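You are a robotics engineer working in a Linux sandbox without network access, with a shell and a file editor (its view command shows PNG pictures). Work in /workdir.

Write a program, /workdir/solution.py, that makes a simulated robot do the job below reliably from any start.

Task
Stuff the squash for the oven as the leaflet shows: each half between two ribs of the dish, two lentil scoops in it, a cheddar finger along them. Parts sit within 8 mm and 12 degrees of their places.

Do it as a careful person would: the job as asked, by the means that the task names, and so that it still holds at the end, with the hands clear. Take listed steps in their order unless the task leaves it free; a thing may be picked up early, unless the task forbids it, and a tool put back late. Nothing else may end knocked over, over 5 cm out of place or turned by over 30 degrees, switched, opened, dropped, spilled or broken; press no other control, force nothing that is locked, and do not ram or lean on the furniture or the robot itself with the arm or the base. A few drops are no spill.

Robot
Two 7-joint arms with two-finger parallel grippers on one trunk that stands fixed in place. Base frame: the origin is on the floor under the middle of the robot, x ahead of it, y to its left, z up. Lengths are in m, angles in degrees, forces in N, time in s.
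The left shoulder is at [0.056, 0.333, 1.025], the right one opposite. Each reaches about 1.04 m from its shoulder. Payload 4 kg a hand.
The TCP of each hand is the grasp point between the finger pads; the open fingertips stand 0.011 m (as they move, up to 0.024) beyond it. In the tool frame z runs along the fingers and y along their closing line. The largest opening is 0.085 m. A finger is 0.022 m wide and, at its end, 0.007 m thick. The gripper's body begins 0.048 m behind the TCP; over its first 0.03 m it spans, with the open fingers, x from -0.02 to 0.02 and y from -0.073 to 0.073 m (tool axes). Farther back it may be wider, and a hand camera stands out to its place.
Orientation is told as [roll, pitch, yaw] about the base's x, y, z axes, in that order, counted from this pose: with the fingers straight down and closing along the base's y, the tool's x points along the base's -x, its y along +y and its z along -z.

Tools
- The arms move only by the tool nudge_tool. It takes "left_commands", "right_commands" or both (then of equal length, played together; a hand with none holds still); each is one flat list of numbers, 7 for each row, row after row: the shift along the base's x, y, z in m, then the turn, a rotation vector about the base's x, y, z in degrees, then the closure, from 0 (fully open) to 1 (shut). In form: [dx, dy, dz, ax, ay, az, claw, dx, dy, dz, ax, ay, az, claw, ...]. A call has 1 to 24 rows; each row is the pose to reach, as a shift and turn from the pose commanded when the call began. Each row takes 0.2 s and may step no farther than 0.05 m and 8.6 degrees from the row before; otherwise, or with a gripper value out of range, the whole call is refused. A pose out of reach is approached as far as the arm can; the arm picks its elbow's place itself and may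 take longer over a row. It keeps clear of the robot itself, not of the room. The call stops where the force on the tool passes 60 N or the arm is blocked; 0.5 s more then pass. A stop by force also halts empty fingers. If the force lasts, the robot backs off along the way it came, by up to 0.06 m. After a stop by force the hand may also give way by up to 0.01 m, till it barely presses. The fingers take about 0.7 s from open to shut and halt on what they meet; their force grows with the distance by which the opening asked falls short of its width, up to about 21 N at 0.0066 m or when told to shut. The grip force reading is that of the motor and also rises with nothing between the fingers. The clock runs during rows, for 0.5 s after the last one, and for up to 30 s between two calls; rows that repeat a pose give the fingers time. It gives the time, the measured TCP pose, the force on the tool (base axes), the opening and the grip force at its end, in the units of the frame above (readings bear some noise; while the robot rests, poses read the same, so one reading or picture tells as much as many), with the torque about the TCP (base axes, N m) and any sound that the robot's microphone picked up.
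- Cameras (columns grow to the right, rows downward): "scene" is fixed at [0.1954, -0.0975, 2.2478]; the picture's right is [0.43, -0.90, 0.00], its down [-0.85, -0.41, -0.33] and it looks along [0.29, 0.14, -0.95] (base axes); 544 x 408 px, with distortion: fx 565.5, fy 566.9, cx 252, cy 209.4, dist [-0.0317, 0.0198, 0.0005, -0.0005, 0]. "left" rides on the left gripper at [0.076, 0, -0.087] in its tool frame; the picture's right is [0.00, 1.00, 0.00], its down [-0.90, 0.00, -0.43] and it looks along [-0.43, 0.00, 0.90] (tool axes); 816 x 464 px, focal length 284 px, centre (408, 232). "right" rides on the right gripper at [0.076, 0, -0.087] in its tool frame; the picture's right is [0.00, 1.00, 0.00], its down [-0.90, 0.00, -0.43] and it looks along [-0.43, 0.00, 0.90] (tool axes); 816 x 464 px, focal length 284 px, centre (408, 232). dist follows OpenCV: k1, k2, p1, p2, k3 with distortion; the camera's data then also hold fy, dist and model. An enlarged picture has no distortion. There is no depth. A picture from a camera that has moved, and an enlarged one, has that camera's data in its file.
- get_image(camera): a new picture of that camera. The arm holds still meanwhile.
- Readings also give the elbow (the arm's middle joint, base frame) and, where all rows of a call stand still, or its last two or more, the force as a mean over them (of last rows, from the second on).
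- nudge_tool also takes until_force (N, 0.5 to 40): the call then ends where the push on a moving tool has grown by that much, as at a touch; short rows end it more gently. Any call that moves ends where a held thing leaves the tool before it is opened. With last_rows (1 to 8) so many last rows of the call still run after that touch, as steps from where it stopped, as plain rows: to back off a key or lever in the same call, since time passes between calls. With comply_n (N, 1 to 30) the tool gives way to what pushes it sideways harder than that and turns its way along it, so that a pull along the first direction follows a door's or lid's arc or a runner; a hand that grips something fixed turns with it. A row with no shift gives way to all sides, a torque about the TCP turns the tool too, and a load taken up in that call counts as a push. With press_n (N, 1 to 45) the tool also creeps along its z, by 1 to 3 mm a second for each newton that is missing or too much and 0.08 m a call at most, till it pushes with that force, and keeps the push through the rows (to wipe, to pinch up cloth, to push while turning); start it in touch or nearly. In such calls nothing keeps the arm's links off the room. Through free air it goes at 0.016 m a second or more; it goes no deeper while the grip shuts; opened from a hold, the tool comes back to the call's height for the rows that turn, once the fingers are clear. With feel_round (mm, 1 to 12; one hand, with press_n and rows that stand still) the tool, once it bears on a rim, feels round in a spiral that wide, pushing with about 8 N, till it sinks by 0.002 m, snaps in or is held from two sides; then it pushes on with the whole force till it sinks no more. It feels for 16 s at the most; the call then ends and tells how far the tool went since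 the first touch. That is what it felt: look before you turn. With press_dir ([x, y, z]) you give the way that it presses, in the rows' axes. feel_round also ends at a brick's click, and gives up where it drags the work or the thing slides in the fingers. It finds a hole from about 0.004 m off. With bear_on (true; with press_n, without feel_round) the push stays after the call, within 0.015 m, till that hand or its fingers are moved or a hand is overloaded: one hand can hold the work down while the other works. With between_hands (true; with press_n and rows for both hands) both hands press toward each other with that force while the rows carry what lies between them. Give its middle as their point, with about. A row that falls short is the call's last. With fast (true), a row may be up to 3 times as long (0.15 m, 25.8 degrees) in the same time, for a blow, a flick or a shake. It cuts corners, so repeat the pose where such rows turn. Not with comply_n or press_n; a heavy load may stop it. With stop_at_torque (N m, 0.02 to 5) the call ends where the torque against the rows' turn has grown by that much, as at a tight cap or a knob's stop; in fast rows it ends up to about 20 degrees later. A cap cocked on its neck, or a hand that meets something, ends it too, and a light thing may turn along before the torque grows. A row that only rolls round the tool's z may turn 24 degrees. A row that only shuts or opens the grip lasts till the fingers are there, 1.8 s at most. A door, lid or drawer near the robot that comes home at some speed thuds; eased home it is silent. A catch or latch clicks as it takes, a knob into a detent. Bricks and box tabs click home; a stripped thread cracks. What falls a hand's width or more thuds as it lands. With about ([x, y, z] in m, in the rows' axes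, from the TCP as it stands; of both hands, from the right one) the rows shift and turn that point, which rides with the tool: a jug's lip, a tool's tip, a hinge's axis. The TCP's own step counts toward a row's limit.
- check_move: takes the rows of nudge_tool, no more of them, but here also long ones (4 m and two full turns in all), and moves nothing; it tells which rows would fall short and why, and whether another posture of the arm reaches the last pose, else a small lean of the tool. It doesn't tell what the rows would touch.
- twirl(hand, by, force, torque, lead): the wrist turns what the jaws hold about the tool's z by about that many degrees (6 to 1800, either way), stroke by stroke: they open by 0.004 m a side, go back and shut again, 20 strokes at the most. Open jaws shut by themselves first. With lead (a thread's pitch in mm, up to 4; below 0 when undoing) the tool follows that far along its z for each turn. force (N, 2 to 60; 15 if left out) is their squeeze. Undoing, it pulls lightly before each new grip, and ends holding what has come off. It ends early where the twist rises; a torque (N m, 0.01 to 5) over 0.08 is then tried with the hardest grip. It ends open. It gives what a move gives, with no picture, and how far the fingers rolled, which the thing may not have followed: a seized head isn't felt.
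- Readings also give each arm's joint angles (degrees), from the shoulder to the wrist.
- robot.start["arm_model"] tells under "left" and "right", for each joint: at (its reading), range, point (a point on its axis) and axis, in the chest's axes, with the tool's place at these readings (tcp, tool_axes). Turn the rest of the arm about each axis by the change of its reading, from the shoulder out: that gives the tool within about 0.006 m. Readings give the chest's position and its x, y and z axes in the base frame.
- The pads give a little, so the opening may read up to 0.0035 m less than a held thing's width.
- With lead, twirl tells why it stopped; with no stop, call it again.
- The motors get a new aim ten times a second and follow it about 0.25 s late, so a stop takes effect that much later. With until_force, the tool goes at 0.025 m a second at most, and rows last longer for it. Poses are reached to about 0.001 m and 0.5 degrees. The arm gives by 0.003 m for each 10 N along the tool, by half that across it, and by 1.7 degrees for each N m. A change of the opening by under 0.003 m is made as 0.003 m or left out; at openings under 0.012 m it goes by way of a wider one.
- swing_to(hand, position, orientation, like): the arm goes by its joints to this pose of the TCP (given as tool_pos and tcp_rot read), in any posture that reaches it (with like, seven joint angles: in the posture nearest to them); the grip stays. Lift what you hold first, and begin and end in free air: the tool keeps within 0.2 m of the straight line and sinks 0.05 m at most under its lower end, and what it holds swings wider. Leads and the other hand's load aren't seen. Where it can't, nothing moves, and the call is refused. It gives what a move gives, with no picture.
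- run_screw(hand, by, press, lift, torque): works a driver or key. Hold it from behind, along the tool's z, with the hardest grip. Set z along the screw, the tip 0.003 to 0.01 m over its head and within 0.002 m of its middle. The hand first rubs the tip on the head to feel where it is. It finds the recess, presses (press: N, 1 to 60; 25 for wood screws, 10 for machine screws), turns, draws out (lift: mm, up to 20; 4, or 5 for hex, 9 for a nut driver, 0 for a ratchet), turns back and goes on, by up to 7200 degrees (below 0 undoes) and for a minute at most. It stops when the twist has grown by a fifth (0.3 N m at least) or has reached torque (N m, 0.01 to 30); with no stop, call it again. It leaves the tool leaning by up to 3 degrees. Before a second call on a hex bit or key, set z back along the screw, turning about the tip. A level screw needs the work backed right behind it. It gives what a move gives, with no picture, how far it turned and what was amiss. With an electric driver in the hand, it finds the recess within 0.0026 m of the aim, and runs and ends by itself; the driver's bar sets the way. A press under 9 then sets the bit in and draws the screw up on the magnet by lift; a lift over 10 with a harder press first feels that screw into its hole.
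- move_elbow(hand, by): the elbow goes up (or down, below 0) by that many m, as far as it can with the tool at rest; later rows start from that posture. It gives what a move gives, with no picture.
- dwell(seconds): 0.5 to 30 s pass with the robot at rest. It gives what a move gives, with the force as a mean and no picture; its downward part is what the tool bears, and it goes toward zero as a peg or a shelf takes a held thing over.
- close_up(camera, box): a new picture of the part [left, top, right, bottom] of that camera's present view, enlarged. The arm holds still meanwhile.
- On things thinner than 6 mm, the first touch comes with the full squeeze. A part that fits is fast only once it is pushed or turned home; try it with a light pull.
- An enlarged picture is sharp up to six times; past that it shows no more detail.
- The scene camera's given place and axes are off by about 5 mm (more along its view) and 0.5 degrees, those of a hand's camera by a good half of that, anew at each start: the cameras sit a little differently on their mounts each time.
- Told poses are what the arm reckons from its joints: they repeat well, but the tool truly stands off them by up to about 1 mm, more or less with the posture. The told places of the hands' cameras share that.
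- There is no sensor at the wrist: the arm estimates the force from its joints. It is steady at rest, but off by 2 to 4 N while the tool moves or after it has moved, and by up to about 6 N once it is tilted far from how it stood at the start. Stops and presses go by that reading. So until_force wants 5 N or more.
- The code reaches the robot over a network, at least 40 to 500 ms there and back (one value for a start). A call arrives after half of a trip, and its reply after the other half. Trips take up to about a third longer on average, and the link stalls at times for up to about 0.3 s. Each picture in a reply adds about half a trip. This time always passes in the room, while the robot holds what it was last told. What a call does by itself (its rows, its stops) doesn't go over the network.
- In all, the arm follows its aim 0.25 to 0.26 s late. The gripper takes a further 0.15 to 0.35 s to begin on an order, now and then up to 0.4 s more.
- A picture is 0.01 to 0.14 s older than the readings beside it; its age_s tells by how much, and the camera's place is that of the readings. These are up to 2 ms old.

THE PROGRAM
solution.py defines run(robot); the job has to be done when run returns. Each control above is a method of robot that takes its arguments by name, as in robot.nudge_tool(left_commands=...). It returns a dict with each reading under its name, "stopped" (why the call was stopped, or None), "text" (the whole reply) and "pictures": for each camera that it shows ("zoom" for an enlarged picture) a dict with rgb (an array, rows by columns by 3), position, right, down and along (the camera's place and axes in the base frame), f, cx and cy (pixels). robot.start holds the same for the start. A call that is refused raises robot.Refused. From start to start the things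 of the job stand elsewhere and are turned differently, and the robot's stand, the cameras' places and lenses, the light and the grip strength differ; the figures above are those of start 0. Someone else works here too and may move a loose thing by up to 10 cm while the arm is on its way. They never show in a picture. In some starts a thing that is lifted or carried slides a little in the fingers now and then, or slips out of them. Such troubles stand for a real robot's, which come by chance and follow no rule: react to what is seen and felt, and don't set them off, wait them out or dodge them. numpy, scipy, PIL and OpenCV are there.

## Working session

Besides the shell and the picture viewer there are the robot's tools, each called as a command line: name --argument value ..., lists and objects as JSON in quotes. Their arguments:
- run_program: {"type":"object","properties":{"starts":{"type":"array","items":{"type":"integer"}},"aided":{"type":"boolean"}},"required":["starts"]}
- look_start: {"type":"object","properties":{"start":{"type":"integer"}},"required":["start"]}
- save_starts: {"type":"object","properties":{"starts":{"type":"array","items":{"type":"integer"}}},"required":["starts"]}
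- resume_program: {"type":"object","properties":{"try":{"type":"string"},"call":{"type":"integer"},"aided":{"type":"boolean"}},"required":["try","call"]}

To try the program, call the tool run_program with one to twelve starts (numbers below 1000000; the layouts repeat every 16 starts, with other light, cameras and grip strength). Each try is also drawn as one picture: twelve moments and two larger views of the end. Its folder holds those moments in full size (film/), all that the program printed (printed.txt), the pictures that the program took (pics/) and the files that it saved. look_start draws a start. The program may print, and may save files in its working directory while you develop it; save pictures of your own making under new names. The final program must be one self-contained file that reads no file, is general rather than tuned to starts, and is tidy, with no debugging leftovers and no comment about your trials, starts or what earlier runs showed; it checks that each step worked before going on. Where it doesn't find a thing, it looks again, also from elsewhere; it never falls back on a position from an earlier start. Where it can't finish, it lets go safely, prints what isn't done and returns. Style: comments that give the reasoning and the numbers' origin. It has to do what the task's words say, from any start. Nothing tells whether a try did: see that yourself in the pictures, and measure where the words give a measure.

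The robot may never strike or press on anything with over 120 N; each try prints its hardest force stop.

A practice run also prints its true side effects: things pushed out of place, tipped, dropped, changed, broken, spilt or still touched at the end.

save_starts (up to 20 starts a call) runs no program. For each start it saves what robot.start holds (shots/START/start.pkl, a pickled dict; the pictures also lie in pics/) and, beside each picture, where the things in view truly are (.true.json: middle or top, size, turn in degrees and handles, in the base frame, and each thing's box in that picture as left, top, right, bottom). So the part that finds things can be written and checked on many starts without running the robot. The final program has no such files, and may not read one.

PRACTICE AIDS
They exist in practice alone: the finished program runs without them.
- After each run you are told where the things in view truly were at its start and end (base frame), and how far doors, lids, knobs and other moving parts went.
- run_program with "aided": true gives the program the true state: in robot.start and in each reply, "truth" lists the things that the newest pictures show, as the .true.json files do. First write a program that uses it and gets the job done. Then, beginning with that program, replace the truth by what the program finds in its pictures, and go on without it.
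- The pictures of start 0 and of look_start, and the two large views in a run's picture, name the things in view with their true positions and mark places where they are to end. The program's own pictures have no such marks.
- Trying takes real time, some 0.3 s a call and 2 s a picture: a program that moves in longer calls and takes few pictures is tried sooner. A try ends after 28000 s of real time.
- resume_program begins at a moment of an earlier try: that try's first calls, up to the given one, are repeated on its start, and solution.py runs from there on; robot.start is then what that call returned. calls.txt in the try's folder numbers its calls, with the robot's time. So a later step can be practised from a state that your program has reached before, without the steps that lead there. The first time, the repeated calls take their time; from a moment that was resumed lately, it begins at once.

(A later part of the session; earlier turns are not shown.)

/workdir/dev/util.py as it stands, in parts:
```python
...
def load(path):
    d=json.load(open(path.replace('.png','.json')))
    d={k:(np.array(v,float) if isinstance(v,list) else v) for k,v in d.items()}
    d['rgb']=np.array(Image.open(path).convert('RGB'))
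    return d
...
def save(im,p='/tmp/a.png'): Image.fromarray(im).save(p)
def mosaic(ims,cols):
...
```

```bash
cd /workdir && cat runs/012_start1/log.txt runs/012_start0/log.txt
```

```text
a 3 1 2 1 2 2 1 1 2 3 2 2 2 1.29S_2 1 1 2 2 2 2 2 2 2.33S_2 2 3 3.7S[34.9/2]_1 2 3.17S[37.9/1]_2 3.22[30.0/5]_2 2 1 1 4.1S[32.3/2]_2 1 2 0 0 0 1 0 2 2 5.10S_2 1 1 1 1 1
b 5 4 4 3 3 3 3 3 4 3 3 4 4 4 3 3 4 4 4 3 4 4 4 4 4 4 4 4 4 3 3 4 4 3 4.12[38.4/0]_3 3 4.22[28.0/21]_3 4.27[28.0/22]_1 4.32[28.0/21]_2 2 3 4 4 3 4 4 4 3
c 2 0 0 0 1 0 0 0 2 0 0 0 1 0 0 0 2 1 1 1 1 2 2 1 2 1 2 0 0 0 0 0 0 0 0 0 0 0 1 0 1 0 0 0 0 0 0 0
d 2 3 2 0.18[28.8/20]_1 0.23[28.8/19]_2 1 1 1 1.2[30.4/18]_1 3 2 3 1.22[29.3/20]_2 1.27[28.8/20]_19 2 1 2.1[30.4/9]_8 3 2.11[30.0/8]_22 2.16[30.0/7]_1 2 2 2 3 3.0[29.5/21]_3 3.5[29.5/20]_2 5 2 3 3.25[28.8/21]_2 1 1 4.4[28.8/20]_1 1 0 1 2 1 1 0 3 3 5.13[28.8/20]_2 5.18[28.8/20]_2 1 1 1 1
e 5 5 4 3 4 4 3 3 5 6 5 5 4 3 3 4 6 6 6 6 5 4 5 5 5 4 5 5 4 4 3 4 5 4 3 4.15[28.0/21]_3 2 2 4.30[28.0/21]_21 2 5 4 3 3 4 3 3 3
a 3 0.5[30.8/8]_18 3 4 0.20[29.7/18]_3 0.25[37.4/0]_8 4 0.35[30.4/7]_2 1.4[29.0/18]_2 1.9S_1 2 1.19S[38.8/0]_1 1.24S[31.5/0]_1 1.29S_1 1 2 2.3[39.2/0]_19 2.8S_1 2.13[29.0/17]_2 2 2.23S[33.3/2]_2 1 1 2.38[28.7/18]_2 3.2[29.7/17]_2 3 3 3 4 3 3 4 4.1[30.8/4]_18 4.6[30.8/10]_3 3 3 2 3 3 3 5.0[34.7/0]_7 3 3 3 5.20S[31.8/1]_3 3 3 4
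b 5 5 5 5 5 5 4 4 3 4 3 4 5 5 3 4 3 5 3 3 4 3 3 2 6 5 5 4 6 6 5 4 6 6 6 5 5 5 5 5 5 5 6 5 5 5 5 5
c 2 2 2 2 2 2 1 2 0 0 1 0 0 0 0 0 2 1 1 0 0 0 0 0 3.4S_1 2 2 2 3.24S[30.4/0]_1 3.29S[38.8/0]_1 2 2 2 4.8[30.1/18]_1 4.13S[38.1/1]_0 2 2 2 2 2 1 2 5.12S_1 5.17S_2 2 2 5.32S[36.7/2]_2 5.37[30.1/18]_0
d 4 0.8[30.4/7]_3 3 4 0.23[30.4/8]_0 0.28[30.4/7]_0 4 0.38[30.4/1]_0 1.2[29.0/18]_1 1 2 1 1 2 1.32[28.7/17]_1 2 2.1[30.4/2]_2 2.6[29.0/17]_5 2.11[29.0/18]_2 2.16[29.0/17]_2 2.21[28.7/17]_2 1 1 1 3.0[30.4/7]_2 3 3.10[30.4/7]_3 3.15[30.8/1]_2 4 3 2 3 4 3 3 4.19[30.4/7]_18 4.24[30.4/7]_3 1 4.34[30.4/7]_3 6 2 4 3 4 3 5.28[30.8/1]_0 3 3
e 6 4 4 6 5 6 5 5 3 3 4 3 2 4 4 4 4 4 5 4 3 3 3 3 6 5 4 5 5 5 5 4 6 6 4 5 6 5 5 4 5 5 5 5 4 5 4 4
```

```bash
cd /workdir && python3 -c "
import sys; sys.path.insert(0,'dev')
from util import *
ims=[]
for s,tags in ((0,('survey','end')),(1,('held cheddar','hover cheddar')),(3,('survey','held scoop')),(5,('after cheddar','hover half')),(6,('held half','hover scoop'))):
    o=pickle.load(open(f'runs/006_start{s}/out.pkl','rb'))
    for t in tags:
        ims.append([list(r['pictures'].values())[0]['rgb'] for r in o if r['tag']==t][0][:380])
save(mosaic(ims,2))
"
```

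```text
(no output)
```

View /tmp/a.png

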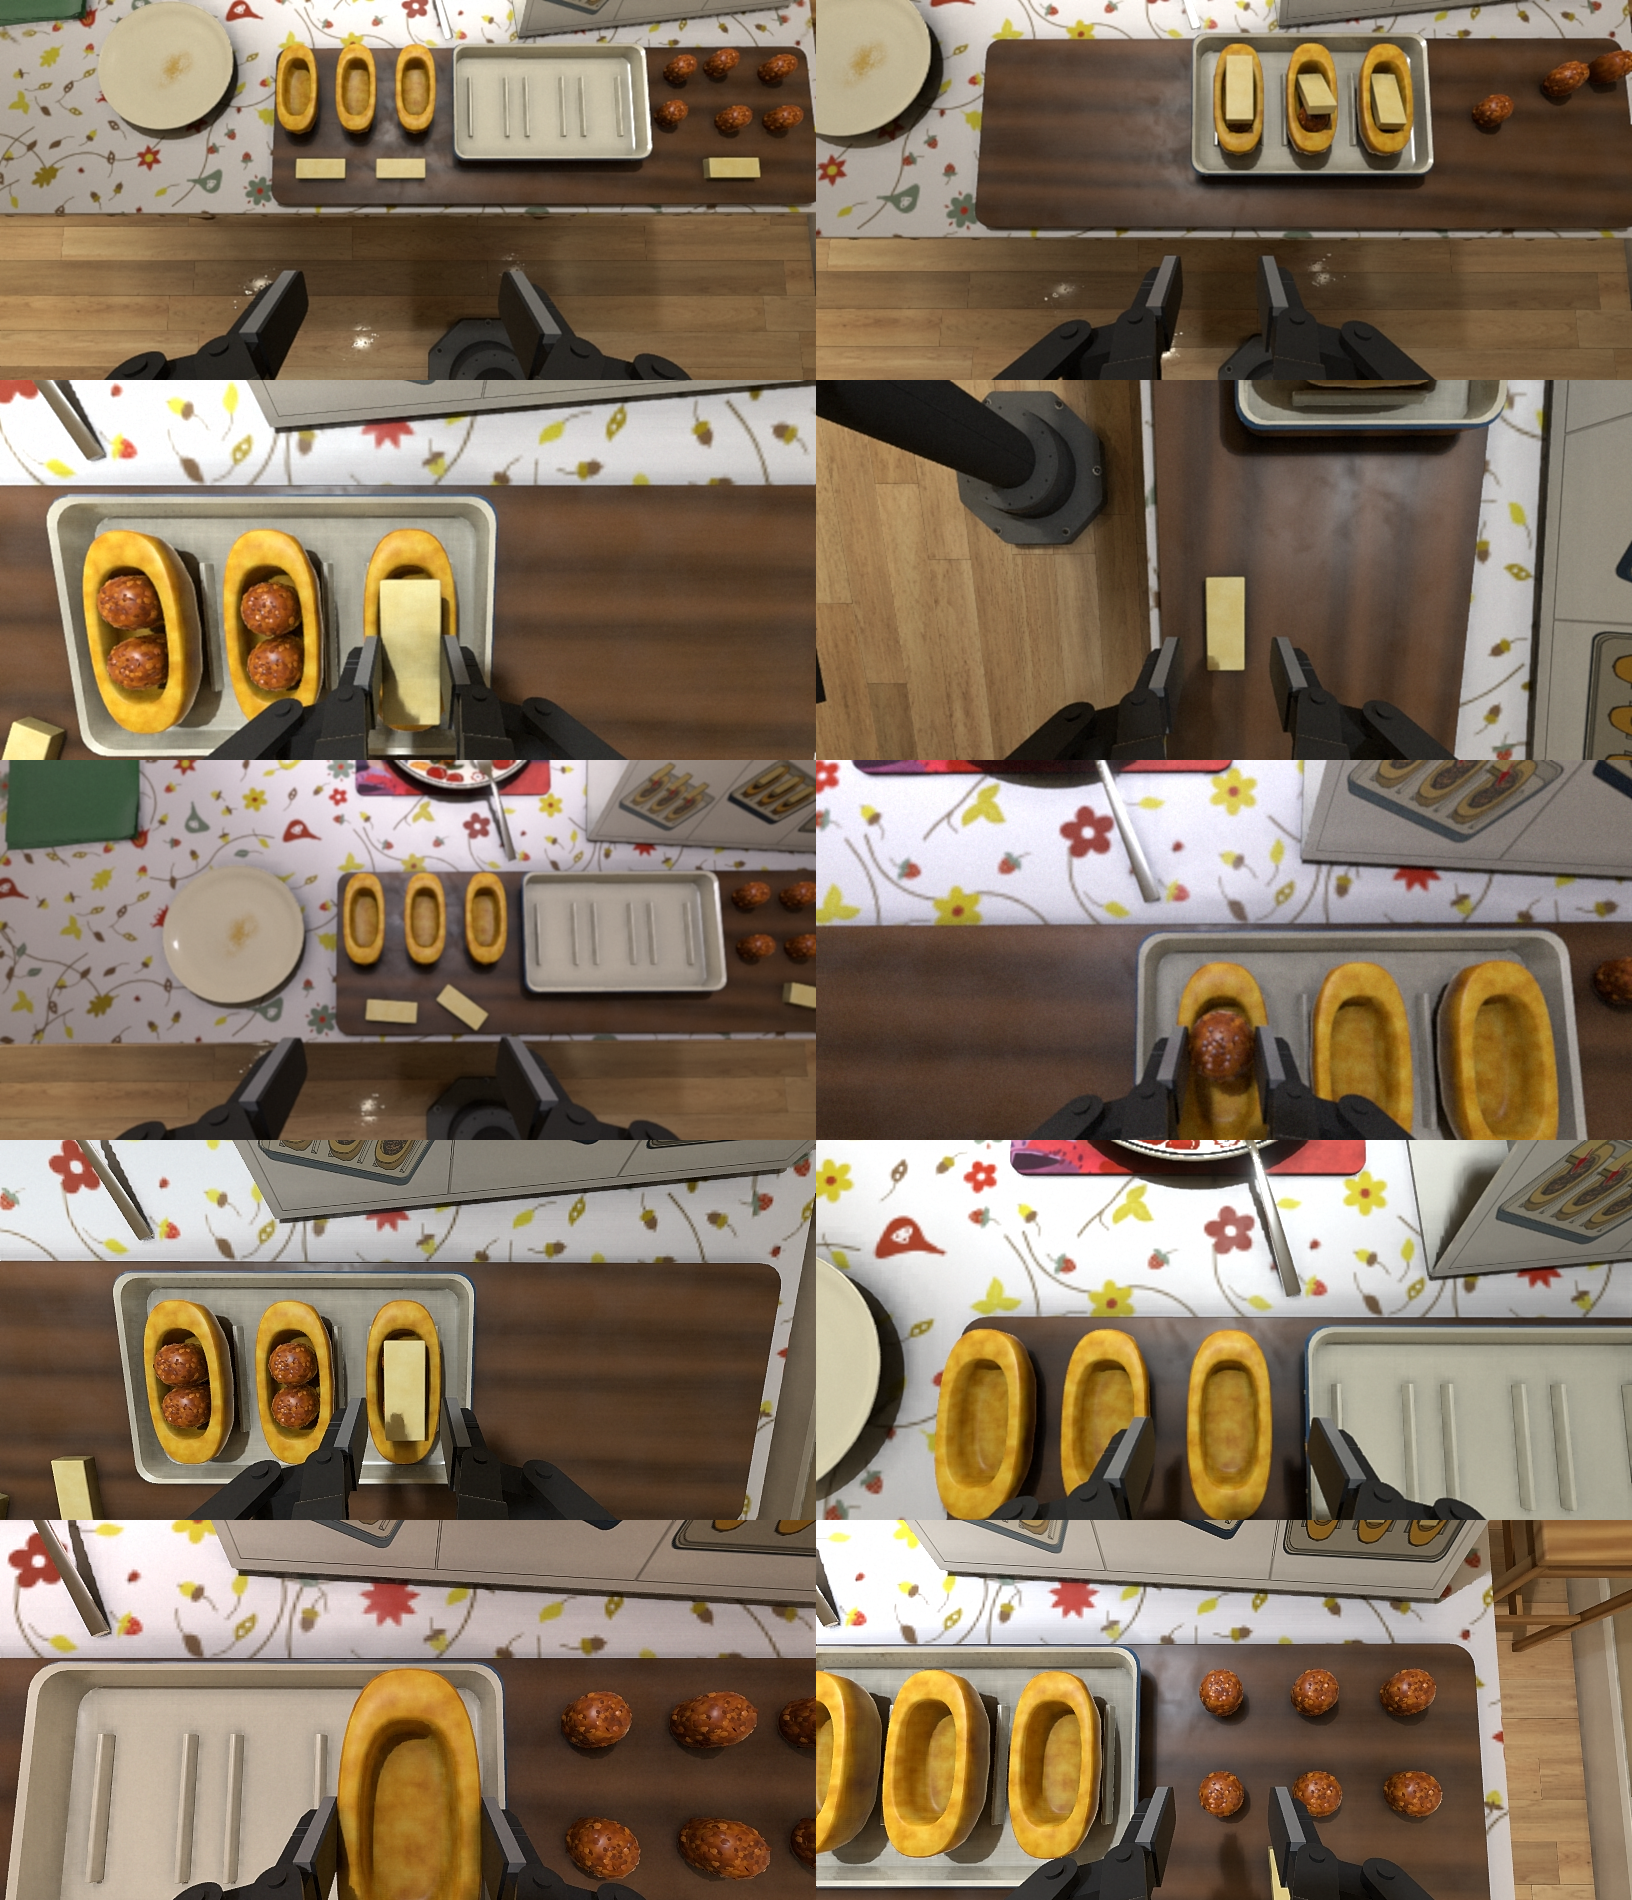

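```bash
cd /workdir && ls -la . dev runs && cat dev/util.py dev/mot.py dev/e3.py
```

```text
.:
total 36
drwxr-xr-x  7 agent agent 4096 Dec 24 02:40 .
drwxr-xr-x 22 root  root  4096 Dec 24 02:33 ..
drwxr-xr-x  2 agent agent 4096 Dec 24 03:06 dev
drwxr-xr-x  2 agent agent 4096 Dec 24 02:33 pics
drwxr-xr-x 20 agent agent 4096 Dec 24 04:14 runs
drwxr-xr-x 18 agent agent 4096 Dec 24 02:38 shots
-rw-r--r--  1 agent agent 4284 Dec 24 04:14 solution.py
drwxr-xr-x  3 agent agent 4096 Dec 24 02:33 start0

dev:
total 32
drwxr-xr-x 2 agent agent 4096 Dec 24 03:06 .
drwxr-xr-x 7 agent agent 4096 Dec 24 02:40 ..
-rw-r--r-- 1 agent agent 1758 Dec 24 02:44 e1.py
-rw-r--r-- 1 agent agent 2575 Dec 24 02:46 e2.py
-rw-r--r-- 1 agent agent 3912 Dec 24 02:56 e3.py
-rw-r--r-- 1 agent agent 1671 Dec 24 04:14 e4.py
-rw-r--r-- 1 agent agent 2613 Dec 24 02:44 mot.py
-rw-r--r-- 1 agent agent 1888 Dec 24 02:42 util.py

runs:
total 80
drwxr-xr-x 20 agent agent 4096 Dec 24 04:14 .
drwxr-xr-x  7 agent agent 4096 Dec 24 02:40 ..
drwxr-xr-x  4 agent agent 4096 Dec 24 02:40 002_start15
drwxr-xr-x  4 agent agent 4096 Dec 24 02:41 003_start15
drwxr-xr-x  4 agent agent 4096 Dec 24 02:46 004_start9
drwxr-xr-x  4 agent agent 4096 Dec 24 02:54 005_start4
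drwxr-xr-x  4 agent agent 4096 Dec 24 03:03 006_start0
drwxr-xr-x  4 agent agent 4096 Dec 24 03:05 006_start1
drwxr-xr-x  4 agent agent 4096 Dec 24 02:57 006_start2
drwxr-xr-x  4 agent agent 4096 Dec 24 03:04 006_start3
drwxr-xr-x  4 agent agent 4096 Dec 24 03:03 006_start5
drwxr-xr-x  4 agent agent 4096 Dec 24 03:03 006_start6
drwxr-xr-x  4 agent agent 4096 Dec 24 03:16 007_start1
drwxr-xr-x  4 agent agent 4096 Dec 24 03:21 008_start1
drwxr-xr-x  4 agent agent 4096 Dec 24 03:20 008_start5
drwxr-xr-x  4 agent agent 4096 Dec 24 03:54 009_start1
drwxr-xr-x  4 agent agent 4096 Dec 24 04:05 010_start1
drwxr-xr-x  4 agent agent 4096 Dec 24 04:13 011_start15
drwxr-xr-x  4 agent agent 4096 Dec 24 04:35 012_start0
drwxr-xr-x  4 agent agent 4096 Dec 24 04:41 012_start1
import numpy as np, cv2, json, pickle
from PIL import Image
def load(path):
    d=json.load(open(path.replace('.png','.json')))
    d={k:(np.array(v,float) if isinstance(v,list) else v) for k,v in d.items()}
    d['rgb']=np.array(Image.open(path).convert('RGB'))
    return d
def proj(c,P):
    P=np.asarray(P,float)-c['position']
    z=P@c['along']; x=P@c['right']/z; y=P@c['down']/z
    if 'dist' in c:
        k1,k2,p1,p2,k3=c['dist']; r=x*x+y*y; s=1+k1*r+k2*r*r+k3*r**3
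        x,y=x*s+2*p1*x*y+p2*(r+2*x*x), y*s+p1*(r+2*y*y)+2*p2*x*y
    return np.stack([c['cx']+c['f']*x,c['cy']+c.get('fy',c['f'])*y],-1)
def unproj(c,uv,z):
    uv=np.asarray(uv,float)
    d=c['along']+((uv[...,0]-c['cx'])/c['f'])[...,None]*c['right']+((uv[...,1]-c['cy'])/c['f'])[...,None]*c['down']
    return c['position']+d*((z-c['position'][2])/d[...,2])[...,None]
def rect(c,x0,y0,hx,hy,z,res=0.0002,grid=0.01):
    xs=x0+hx-np.arange(int(2*hx/res))*res; ys=y0+hy-np.arange(int(2*hy/res))*res
    X,Y=np.meshgrid(xs,ys,indexing='ij')
    uv=(proj(c,np.stack([X,Y,np.full_like(X,z)],-1))-0.5).astype(np.float32)
    im=cv2.remap(c['rgb'],uv[...,0],uv[...,1],cv2.INTER_CUBIC)
    if grid:
        o=im.copy()
        for k in range(-40,41):
            col=(0,255,255) if k==0 else (255,255,255)
            r=int(round((hx+k*grid)/res)); cc=int(round((hy+k*grid)/res))
            cv2.line(o,(0,r),(im.shape[1],r),col,1); cv2.line(o,(cc,0),(cc,im.shape[0]),col,1)
        im=cv2.addWeighted(im,0.7,o,0.3,0)
    return im
def save(im,p='/tmp/a.png'): Image.fromarray(im).save(p)
def mosaic(ims,cols):
    h=max(i.shape[0] for i in ims); w=max(i.shape[1] for i in ims)
    rows=(len(ims)+cols-1)//cols
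    W=np.zeros((h*rows,w*cols,3),np.uint8)
    for k,i in enumerate(ims):
        if i.ndim==2: i=np.dstack([i]*3)
        W[(k//cols)*h:(k//cols)*h+i.shape[0],(k%cols)*w:(k%cols)*w+i.shape[1]]=i
    return W
import numpy as np, pickle
from scipy.spatial.transform import Rotation as Rot
DOWN = Rot.from_matrix(np.diag([-1.0, 1.0, -1.0]))
def attitude(heading, lean):
    return Rot.from_euler('z', heading, degrees=True) * Rot.from_euler('y', -lean, degrees=True) * Rot.from_matrix(np.diag([1.0, -1.0, -1.0]))
def tip(gap):
    return 0.011 + np.sqrt(0.0575**2 - (0.037 - (0.085 - gap) / 2)**2) - 0.044
class Hand:
    def __init__(s, robot, side):
        s.robot, s.side = robot, side
        s.last = robot.start; s.sync(); s.claw = 0.0
    def sync(s):
        s.p = np.array(s.last[s.side + '_tool_pos'], float)
        s.R = Rot.from_euler('xyz', s.last[s.side + '_tcp_rot'], degrees=True) * DOWN
    def get(s, k): return s.last[s.side + '_' + k]
    def show(s, tag=''):
        print(tag, s.side, s.get('tool_pos'), s.get('tcp_rot'), 'F', s.get('wrist_force'), 'gap', s.get('finger_gap'), s.get('finger_force'), 'J', s.get('joint angles'), s.last['stopped'] or '', [(k,v) for k,v in s.last.items() if 'reach' in k or 'sound' in k or 'hear' in k])
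    def move(s, p=None, R=None, claw=None, step=0.03, hold=1, **kw):
        p = s.p if p is None else np.array(p, float); R = s.R if R is None else R
        if claw is not None: s.claw = claw
        d = p - s.p; rv = (R * s.R.inv()).as_rotvec(degrees=True)
        n = int(max(np.ceil(np.linalg.norm(d) / step), np.ceil(np.linalg.norm(rv) / 7), 1))
        fr = [i / n for i in range(1, n + 1)] + [1] * hold
        base = 0
        while fr:
            part, fr = fr[:24], fr[24:]
            rows = [float(x) for f in part for x in (*(d * (f - base)), *(rv * (f - base)), s.claw)]
            s.last = s.robot.nudge_tool(**{s.side + '_commands': rows}, **kw)
            base = part[-1]
            if s.last['stopped']:
                s.sync(); return False
        s.p, s.R = p, R
        return True
    def flip(s):
        j7 = s.get('joint angles')[6]
        ax = s.robot.start['arm_model'][s.side]['axis'][6][2]
        for _ in range(2):
            s.move(R=Rot.from_euler('z', -90 * np.sign(j7) * np.sign(ax), degrees=True) * s.R, hold=0)
    def gap(s, g, hold=2):
        s.move(claw=float(np.clip(1 - g / 0.085, 0, 1)), hold=hold)
def grasp_tcp(centre, low, R, lean, gap, along=0.0):
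    """TCP so that the finger's lowest corner is at height low and the finger's axis passes through centre."""
    z = R.apply([0, 0, 1]); t = np.radians(lean)
    tipz = low + 0.011 * np.sin(t)
    tp = np.array(centre) + z * (centre[2] - tipz) / np.cos(t)
    h = R.apply([1, 0, 0]); h[2] = 0; h /= np.linalg.norm(h)
    return tp - z * tip(gap) + h * along
class Log:
    def __init__(s, robot):
        s.r=robot; s.start=robot.start; s.out=[]; s.tag=''; s.Refused=robot.Refused
    def __getattr__(s, k):
        f=getattr(s.r,k)
        def g(**kw):
            r=f(**kw); q=dict(r); q['call']=k; q['tag']=s.tag; s.out.append(q); return r
        return g
def run(robot):
    robot=Log(robot)
    try: job(robot)
    finally: pickle.dump(robot.out,open('out.pkl','wb'))
def job(robot):
    def pic(h, tag):
        robot.tag=tag; r = robot.get_image(camera=h.side); robot.tag=''; return r['truth']
    L, R = Hand(robot,'left'), Hand(robot,'right')
    T=[]
    for h,sg in ((L,1),(R,-1)):
        h.flip()
        h.move([0.46,0.3*sg,1.05], attitude(0,30), claw=0)
    for h in (L,R):
        for t in pic(h,'survey'):
            if not any(np.linalg.norm(np.array(t['centre'])-u['centre'])<0.004 and t['name']==u['name'] for u in T): T.append(t)
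    robot.tag='fingers'
    for h in (L,R): robot.close_up(camera=h.side, box=[250,230,566,410])
    R.move([0.46,-0.45,1.0])
    def near(T,k,c):
        return min([t for t in T if k in t['name']], key=lambda t:np.linalg.norm(np.array(t['centre'][:2])-c[:2]))
    dish=near(T,'dish',np.zeros(2))['centre']
    def carry(h,k,c,to,lean,low,mid,opn,ask,width,seat,clear,heading=0):
        for attempt in range(3):
            A=attitude(heading,lean)
            h.move(h.p+[0,0,max(0,0.88-h.p[2])])
            P = grasp_tcp([c[0],c[1],0.76+mid], 0.84, A, lean, width); P[:2]=grasp_tcp([c[0],c[1],0.76+mid], 0.76+low, A, lean, width)[:2]
            h.move(P, A, claw=1-opn/0.085)
            t=near(pic(h,'hover '+k),k,np.array(c))
            if np.linalg.norm(np.array(t['centre'][:2])-c[:2])>0.004:
                print('MOVED',k,c,t); c=t['centre']
                if k=='cheddar': heading=(t['yaw']+90+90)%180-90
                continue
            z0=t['foot_top_z'][0]
            P = grasp_tcp([c[0],c[1],z0+mid], z0+low, A, lean, width)
            h.move(P, step=0.012, hold=0); h.gap(ask,3); g=(h.get('finger_gap'),h.get('finger_force'))
            h.move(P+[0,0,clear-z0], step=0.015, hold=0)
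            B=attitude(0,lean)
            Q=grasp_tcp([to[0],to[1],seat+mid], seat+low, B, lean, width)
            h.move([Q[0],Q[1],h.p[2]],B, step=0.025)
            T=pic(h,'held '+k); t=near(T,k,np.array(to))
            print(k,'grip',g,(h.get('finger_gap'),h.get('finger_force')),'off',np.round(1000*(np.array([*t['centre'][:2],t['foot_top_z'][0]])-[to[0],to[1],clear])),t['yaw'],t['tilt'],h.get('joint angles'))
            if h.get('finger_force')<0.6:
                print('LOST',[(t['centre'],t['yaw'],t['tilt']) for t in T if k in t['name']]); h.gap(opn); pic(h,'lost '+k); return
            h.move(Q, step=0.008, hold=0); h.gap(width+0.008); h.move(Q+[0,0,0.06], step=0.015)
            t=near(pic(h,'after '+k),k,np.array(to)); print('   placed',np.round(1000*(np.array([*t['centre'][:2],t['foot_top_z'][0]])-[to[0],to[1],seat])),t['yaw'],t['tilt'])
            return
    for i,c in enumerate(sorted([t['centre'] for t in T if 'half' in t['name']], key=lambda c:c[1])):
        carry(L,'half',c,[dish[0],dish[1]+(i-1)*0.0825],30,0.012,0.023,0.07,0.0535,0.056,0.766,0.803)
    L.move([0.5,0.45,0.95])
    for i,c in enumerate(sorted([t['centre'] for t in T if 'scoop' in t['name']], key=lambda c:(-c[1],c[0]))):
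        carry(R,'scoop',c,[dish[0]+(0.017 if i%2==0 else -0.017), dish[1]+(1-i//2)*0.0825],30,0.008,0.016,0.044,0.0295,0.031,0.7895,0.812)
    for i,t in enumerate(sorted([t for t in T if 'chedd' in t['name']], key=lambda t:t['centre'][1])):
        h=R if i==0 else L
        if i==1: R.move([0.5,-0.45,0.95])
        hd=(t['yaw']+90+90)%180-90
        if abs(hd)>80: hd=abs(hd)*(1 if i==0 else -1)
        carry(h,'cheddar',t['centre'],[dish[0], dish[1]+(i-1)*0.0825],18,0.0015,0.006,0.042,0.0265,0.028,0.8048,0.824,hd)
    L.move([0.5,0.2,0.98],attitude(0,30)); pic(L,'end')
```

View /workdir/start0/pics/000_scene.png

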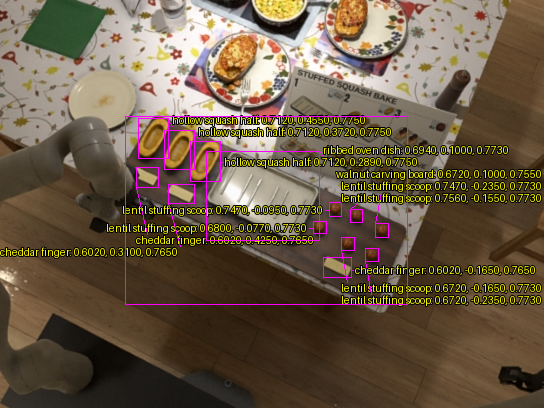

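```bash
cd /workdir && cat > /tmp/v.py <<'E'
import sys; sys.path.insert(0,'dev')
from util import *
ims=[]
for s in (0,1,3,5):
    o=pickle.load(open(f'runs/006_start{s}/out.pkl','rb'))
    for r in o:
        if r['tag']=='survey':
            c=list(r['pictures'].values())[0]; ims.append(c['rgb'])
            if s==0: print({k:(v if k!='rgb' else v.shape) for k,v in c.items()})
save(mosaic(ims,2))
o=pickle.load(open(f'runs/006_start1/out.pkl','rb'))
print([r['tag'] for r in o if r['tag']])
r=[r for r in o if r['tag']=='survey'][0]
for t in r['truth']: print(t)
print({k:v for k,v in o[0].items() if k not in('truth','text')})
print(o[0]['text'])
E
python3 /tmp/v.py
```

```text
{'position': array([0.4831, 0.3019, 1.1627]), 'right': array([-0.002 , -1.    ,  0.0023]), 'down': array([-0.997 ,  0.0018, -0.0774]), 'along': array([ 0.0774, -0.0024, -0.997 ]), 'f': 284.2, 'cx': 408.0, 'cy': 232.0, 'age_s': 0.042, 'rgb': (464, 816, 3)}
{'position': array([ 0.4836, -0.3   ,  1.1626]), 'right': array([ 0.0014, -1.    , -0.0013]), 'down': array([-0.997 , -0.0013, -0.0766]), 'along': array([ 0.0766,  0.0014, -0.997 ]), 'f': 284.2, 'cx': 408.0, 'cy': 232.0, 'age_s': 0.054, 'rgb': (464, 816, 3)}
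['survey', 'survey', 'fingers', 'fingers', 'fingers', 'fingers', 'fingers', 'hover half', 'held half', 'after half', 'hover half', 'held half', 'after half', 'hover half', 'held half', 'after half', 'hover scoop', 'held scoop', 'after scoop', 'hover scoop', 'held scoop', 'after scoop', 'hover scoop', 'held scoop', 'after scoop', 'hover scoop', 'held scoop', 'after scoop', 'hover scoop', 'held scoop', 'after scoop', 'hover scoop', 'held scoop', 'after scoop', 'hover cheddar', 'held cheddar', 'after cheddar', 'hover cheddar', 'held cheddar', 'after cheddar', 'hover cheddar', 'held cheddar', 'after cheddar', 'end']
{'name': 'hollow squash half', 'centre': [0.712, 0.255, 0.775], 'size': [0.056, 0.125, 0.031], 'yaw': -90.0, 'tilt': 0, 'foot_top_z': [0.76, 0.791]}
{'name': 'lentil stuffing scoop', 'centre': [0.747, -0.295, 0.773], 'size': [0.032, 0.032, 0.027], 'yaw': -90.0, 'tilt': 0, 'foot_top_z': [0.76, 0.787]}
{'name': 'lentil stuffing scoop', 'centre': [0.66, -0.308, 0.773], 'size': [0.032, 0.032, 0.027], 'yaw': 34.0, 'tilt': 0, 'foot_top_z': [0.76, 0.787]}
{'name': 'cheddar finger', 'centre': [0.602, 0.225, 0.765], 'size': [0.028, 0.07, 0.01], 'yaw': 0.0, 'tilt': 0, 'foot_top_z': [0.76, 0.77]}
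{'name': 'hollow squash half', 'centre': [0.712, 0.172, 0.775], 'size': [0.056, 0.125, 0.031], 'yaw': -90.0, 'tilt': 0, 'foot_top_z': [0.76, 0.791]}
{'name': 'lentil stuffing scoop', 'centre': [0.754, -0.346, 0.773], 'size': [0.032, 0.032, 0.027], 'yaw': 129.0, 'tilt': 0, 'foot_top_z': [0.76, 0.787]}
{'name': 'lentil stuffing scoop', 'centre': [0.672, -0.365, 0.773], 'size': [0.032, 0.032, 0.027], 'yaw': -90.0, 'tilt': 0, 'foot_top_z': [0.76, 0.787]}
{'name': 'cheddar finger', 'centre': [0.589, 0.104, 0.765], 'size': [0.028, 0.07, 0.01], 'yaw': -114.0, 'tilt': 0, 'foot_top_z': [0.76, 0.77]}
{'name': 'hollow squash half', 'centre': [0.712, 0.089, 0.775], 'size': [0.056, 0.125, 0.031], 'yaw': -90.0, 'tilt': 0, 'foot_top_z': [0.76, 0.791]}
{'name': 'lentil stuffing scoop', 'centre': [0.735, -0.429, 0.773], 'size': [0.032, 0.032, 0.027], 'yaw': -157.0, 'tilt': 0, 'foot_top_z': [0.76, 0.787]}
{'name': 'lentil stuffing scoop', 'centre': [0.672, -0.435, 0.773], 'size': [0.032, 0.032, 0.027], 'yaw': -90.0, 'tilt': 0, 'foot_top_z': [0.76, 0.787]}
{'name': 'cheddar finger', 'centre': [0.602, -0.365, 0.765], 'size': [0.028, 0.07, 0.01], 'yaw': 0.0, 'tilt': 0, 'foot_top_z': [0.76, 0.77]}
{'name': 'walnut carving board', 'centre': [0.672, -0.1, 0.755], 'size': [0.8, 0.24, 0.01], 'yaw': -90.0, 'tilt': 0, 'foot_top_z': [0.75, 0.76]}
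{'name': 'cream side plate', 'centre': [0.708, 0.46, 0.76], 'size': [0.2, 0.197, 0.02], 'yaw': -17.0, 'tilt': 0, 'foot_top_z': [0.75, 0.77]}
{'name': 'ribbed oven dish', 'centre': [0.694, -0.1, 0.773], 'size': [0.274, 0.17, 0.026], 'yaw': -90.0, 'tilt': 0, 'foot_top_z': [0.76, 0.786]}
{'stopped': None, 'time': 3.4, 'left_tool_pos': [0.4286, 0.1651, 1.0816], 'left_tcp_rot': [0.1, -0.1, 90.1], 'left_wrist_force': [-0.5, 0.2, 0.1], 'left_wrist_torque': [-0.04, -0.09, -0.09], 'left_finger_gap': 0.0853, 'left_finger_force': 0.0, 'left_joint angles': [7.8, 14.1, -21.2, 84.7, 5.1, 82.2, 60.8], 'left_elbow': [0.16, 0.3218, 1.4332], 'right_tool_pos': [0.5396, -0.3194, 1.0026], 'right_tcp_rot': [0.0, -0.1, 0.0], 'right_wrist_force': [-0.1, 0.0, 0.0], 'right_wrist_torque': [0.0, -0.02, 0.0], 'right_finger_gap': 0.0853, 'right_finger_force': 0.0, 'right_joint angles': [-33.6, 39.3, -64.4, 80.7, 35.3, 81.5, 149.5], 'right_elbow': [0.2729, -0.4819, 1.3541], "left joints allow a turn about the tool's z of": [120.0, -240.0], 'chest position': [0.0, -0.0001, 1.0248], 'chest axes': [[1.0, 0.0, 0.0], [0.0, 1.0, 0.0], [0.0, 0.0, 1.0]], 'pictures': {}, 'call': 'nudge_tool', 'tag': ''}
time: 3.4
left_tool_pos: [0.4286, 0.1651, 1.0816]
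left_tcp_rot: [0.1, -0.1, 90.1]
left_wrist_force: [-0.5, 0.2, 0.1]
left_wrist_torque: [-0.04, -0.09, -0.09]
left_finger_gap: 0.0853
left_finger_force: 0.0
left_joint angles: [7.8, 14.1, -21.2, 84.7, 5.1, 82.2, 60.8]
left_elbow: [0.16, 0.3218, 1.4332]
right_tool_pos: [0.5396, -0.3194, 1.0026]
right_tcp_rot: [0.0, -0.1, 0.0]
right_wrist_force: [-0.1, 0.0, 0.0]
right_wrist_torque: [0.0, -0.02, 0.0]
right_finger_gap: 0.0853
right_finger_force: 0.0
right_joint angles: [-33.6, 39.3, -64.4, 80.7, 35.3, 81.5, 149.5]
right_elbow: [0.2729, -0.4819, 1.3541]
left joints allow a turn about the tool's z of: [120.0, -240.0]
chest position: [0.0, -0.0001, 1.0248]
chest axes: [[1.0, 0.0, 0.0], [0.0, 1.0, 0.0], [0.0, 0.0, 1.0]]
```

View /tmp/a.png

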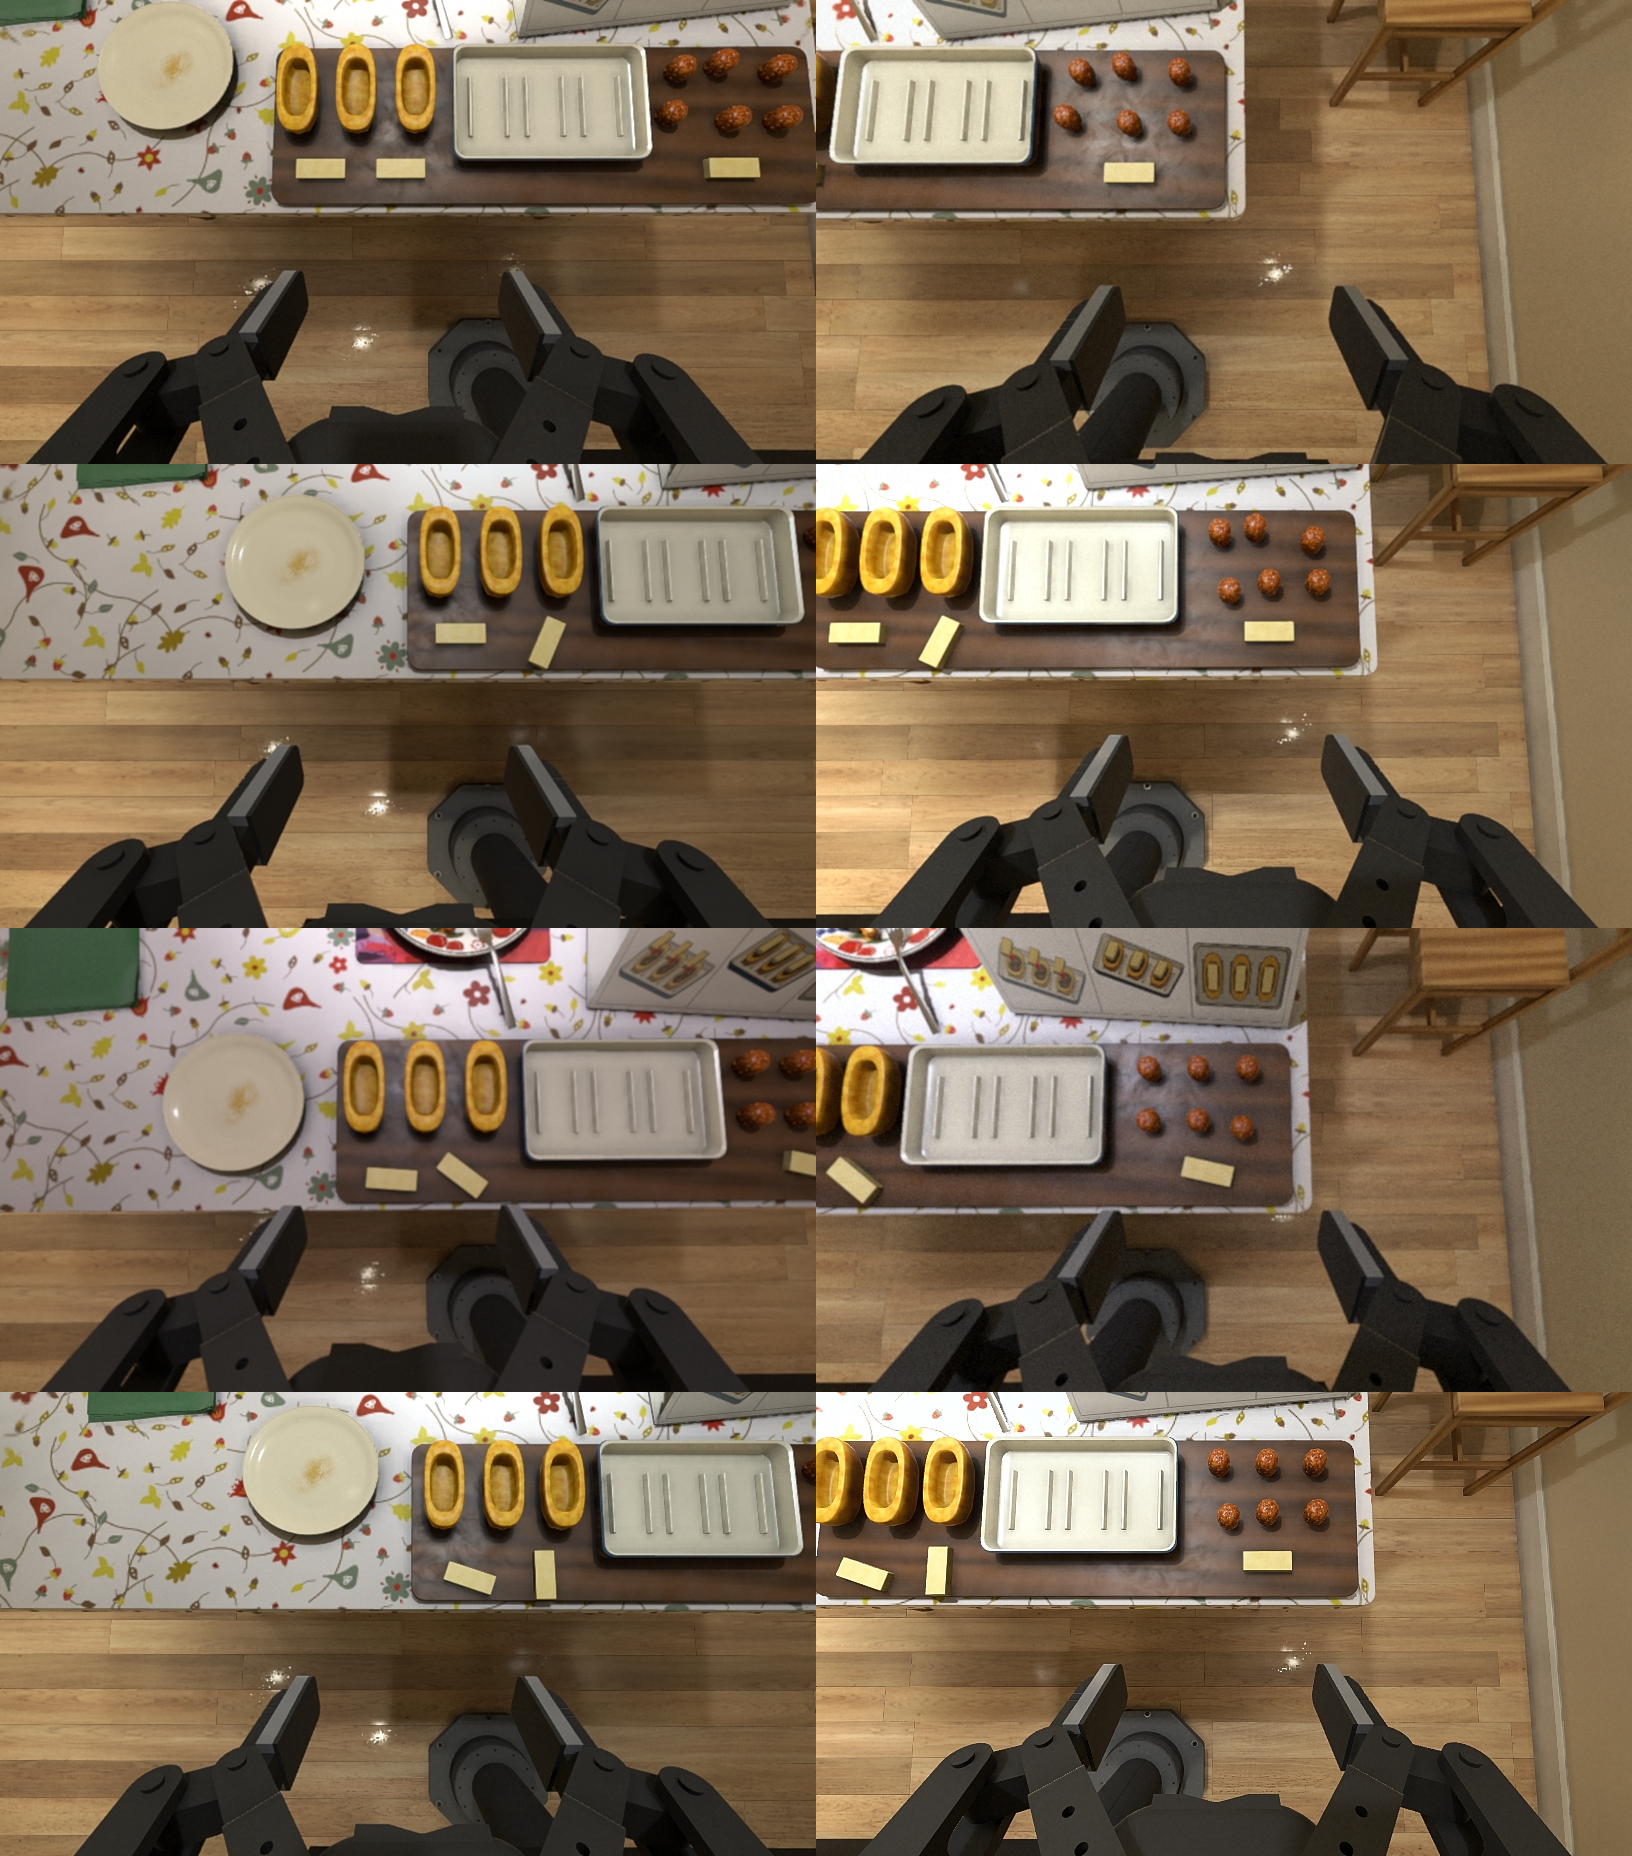

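```bash
cd /workdir && cat > /tmp/v.py <<'E'
import sys; sys.path.insert(0,'dev')
from util import *
ims=[]
for s in (3,):
    o=pickle.load(open(f'runs/006_start{s}/out.pkl','rb'))
    P=[r for r in o if r['tag'] and r['tag'] not in('survey','fingers')]
    for i in (0,1,2,7,9,13,14,27,28,29,34,36):
        c=list(P[i]['pictures'].values())[0]; ims.append(c['rgb'][:,100:716])
save(mosaic(ims,3))
E
python3 /tmp/v.py
```

```text
(no output)
```

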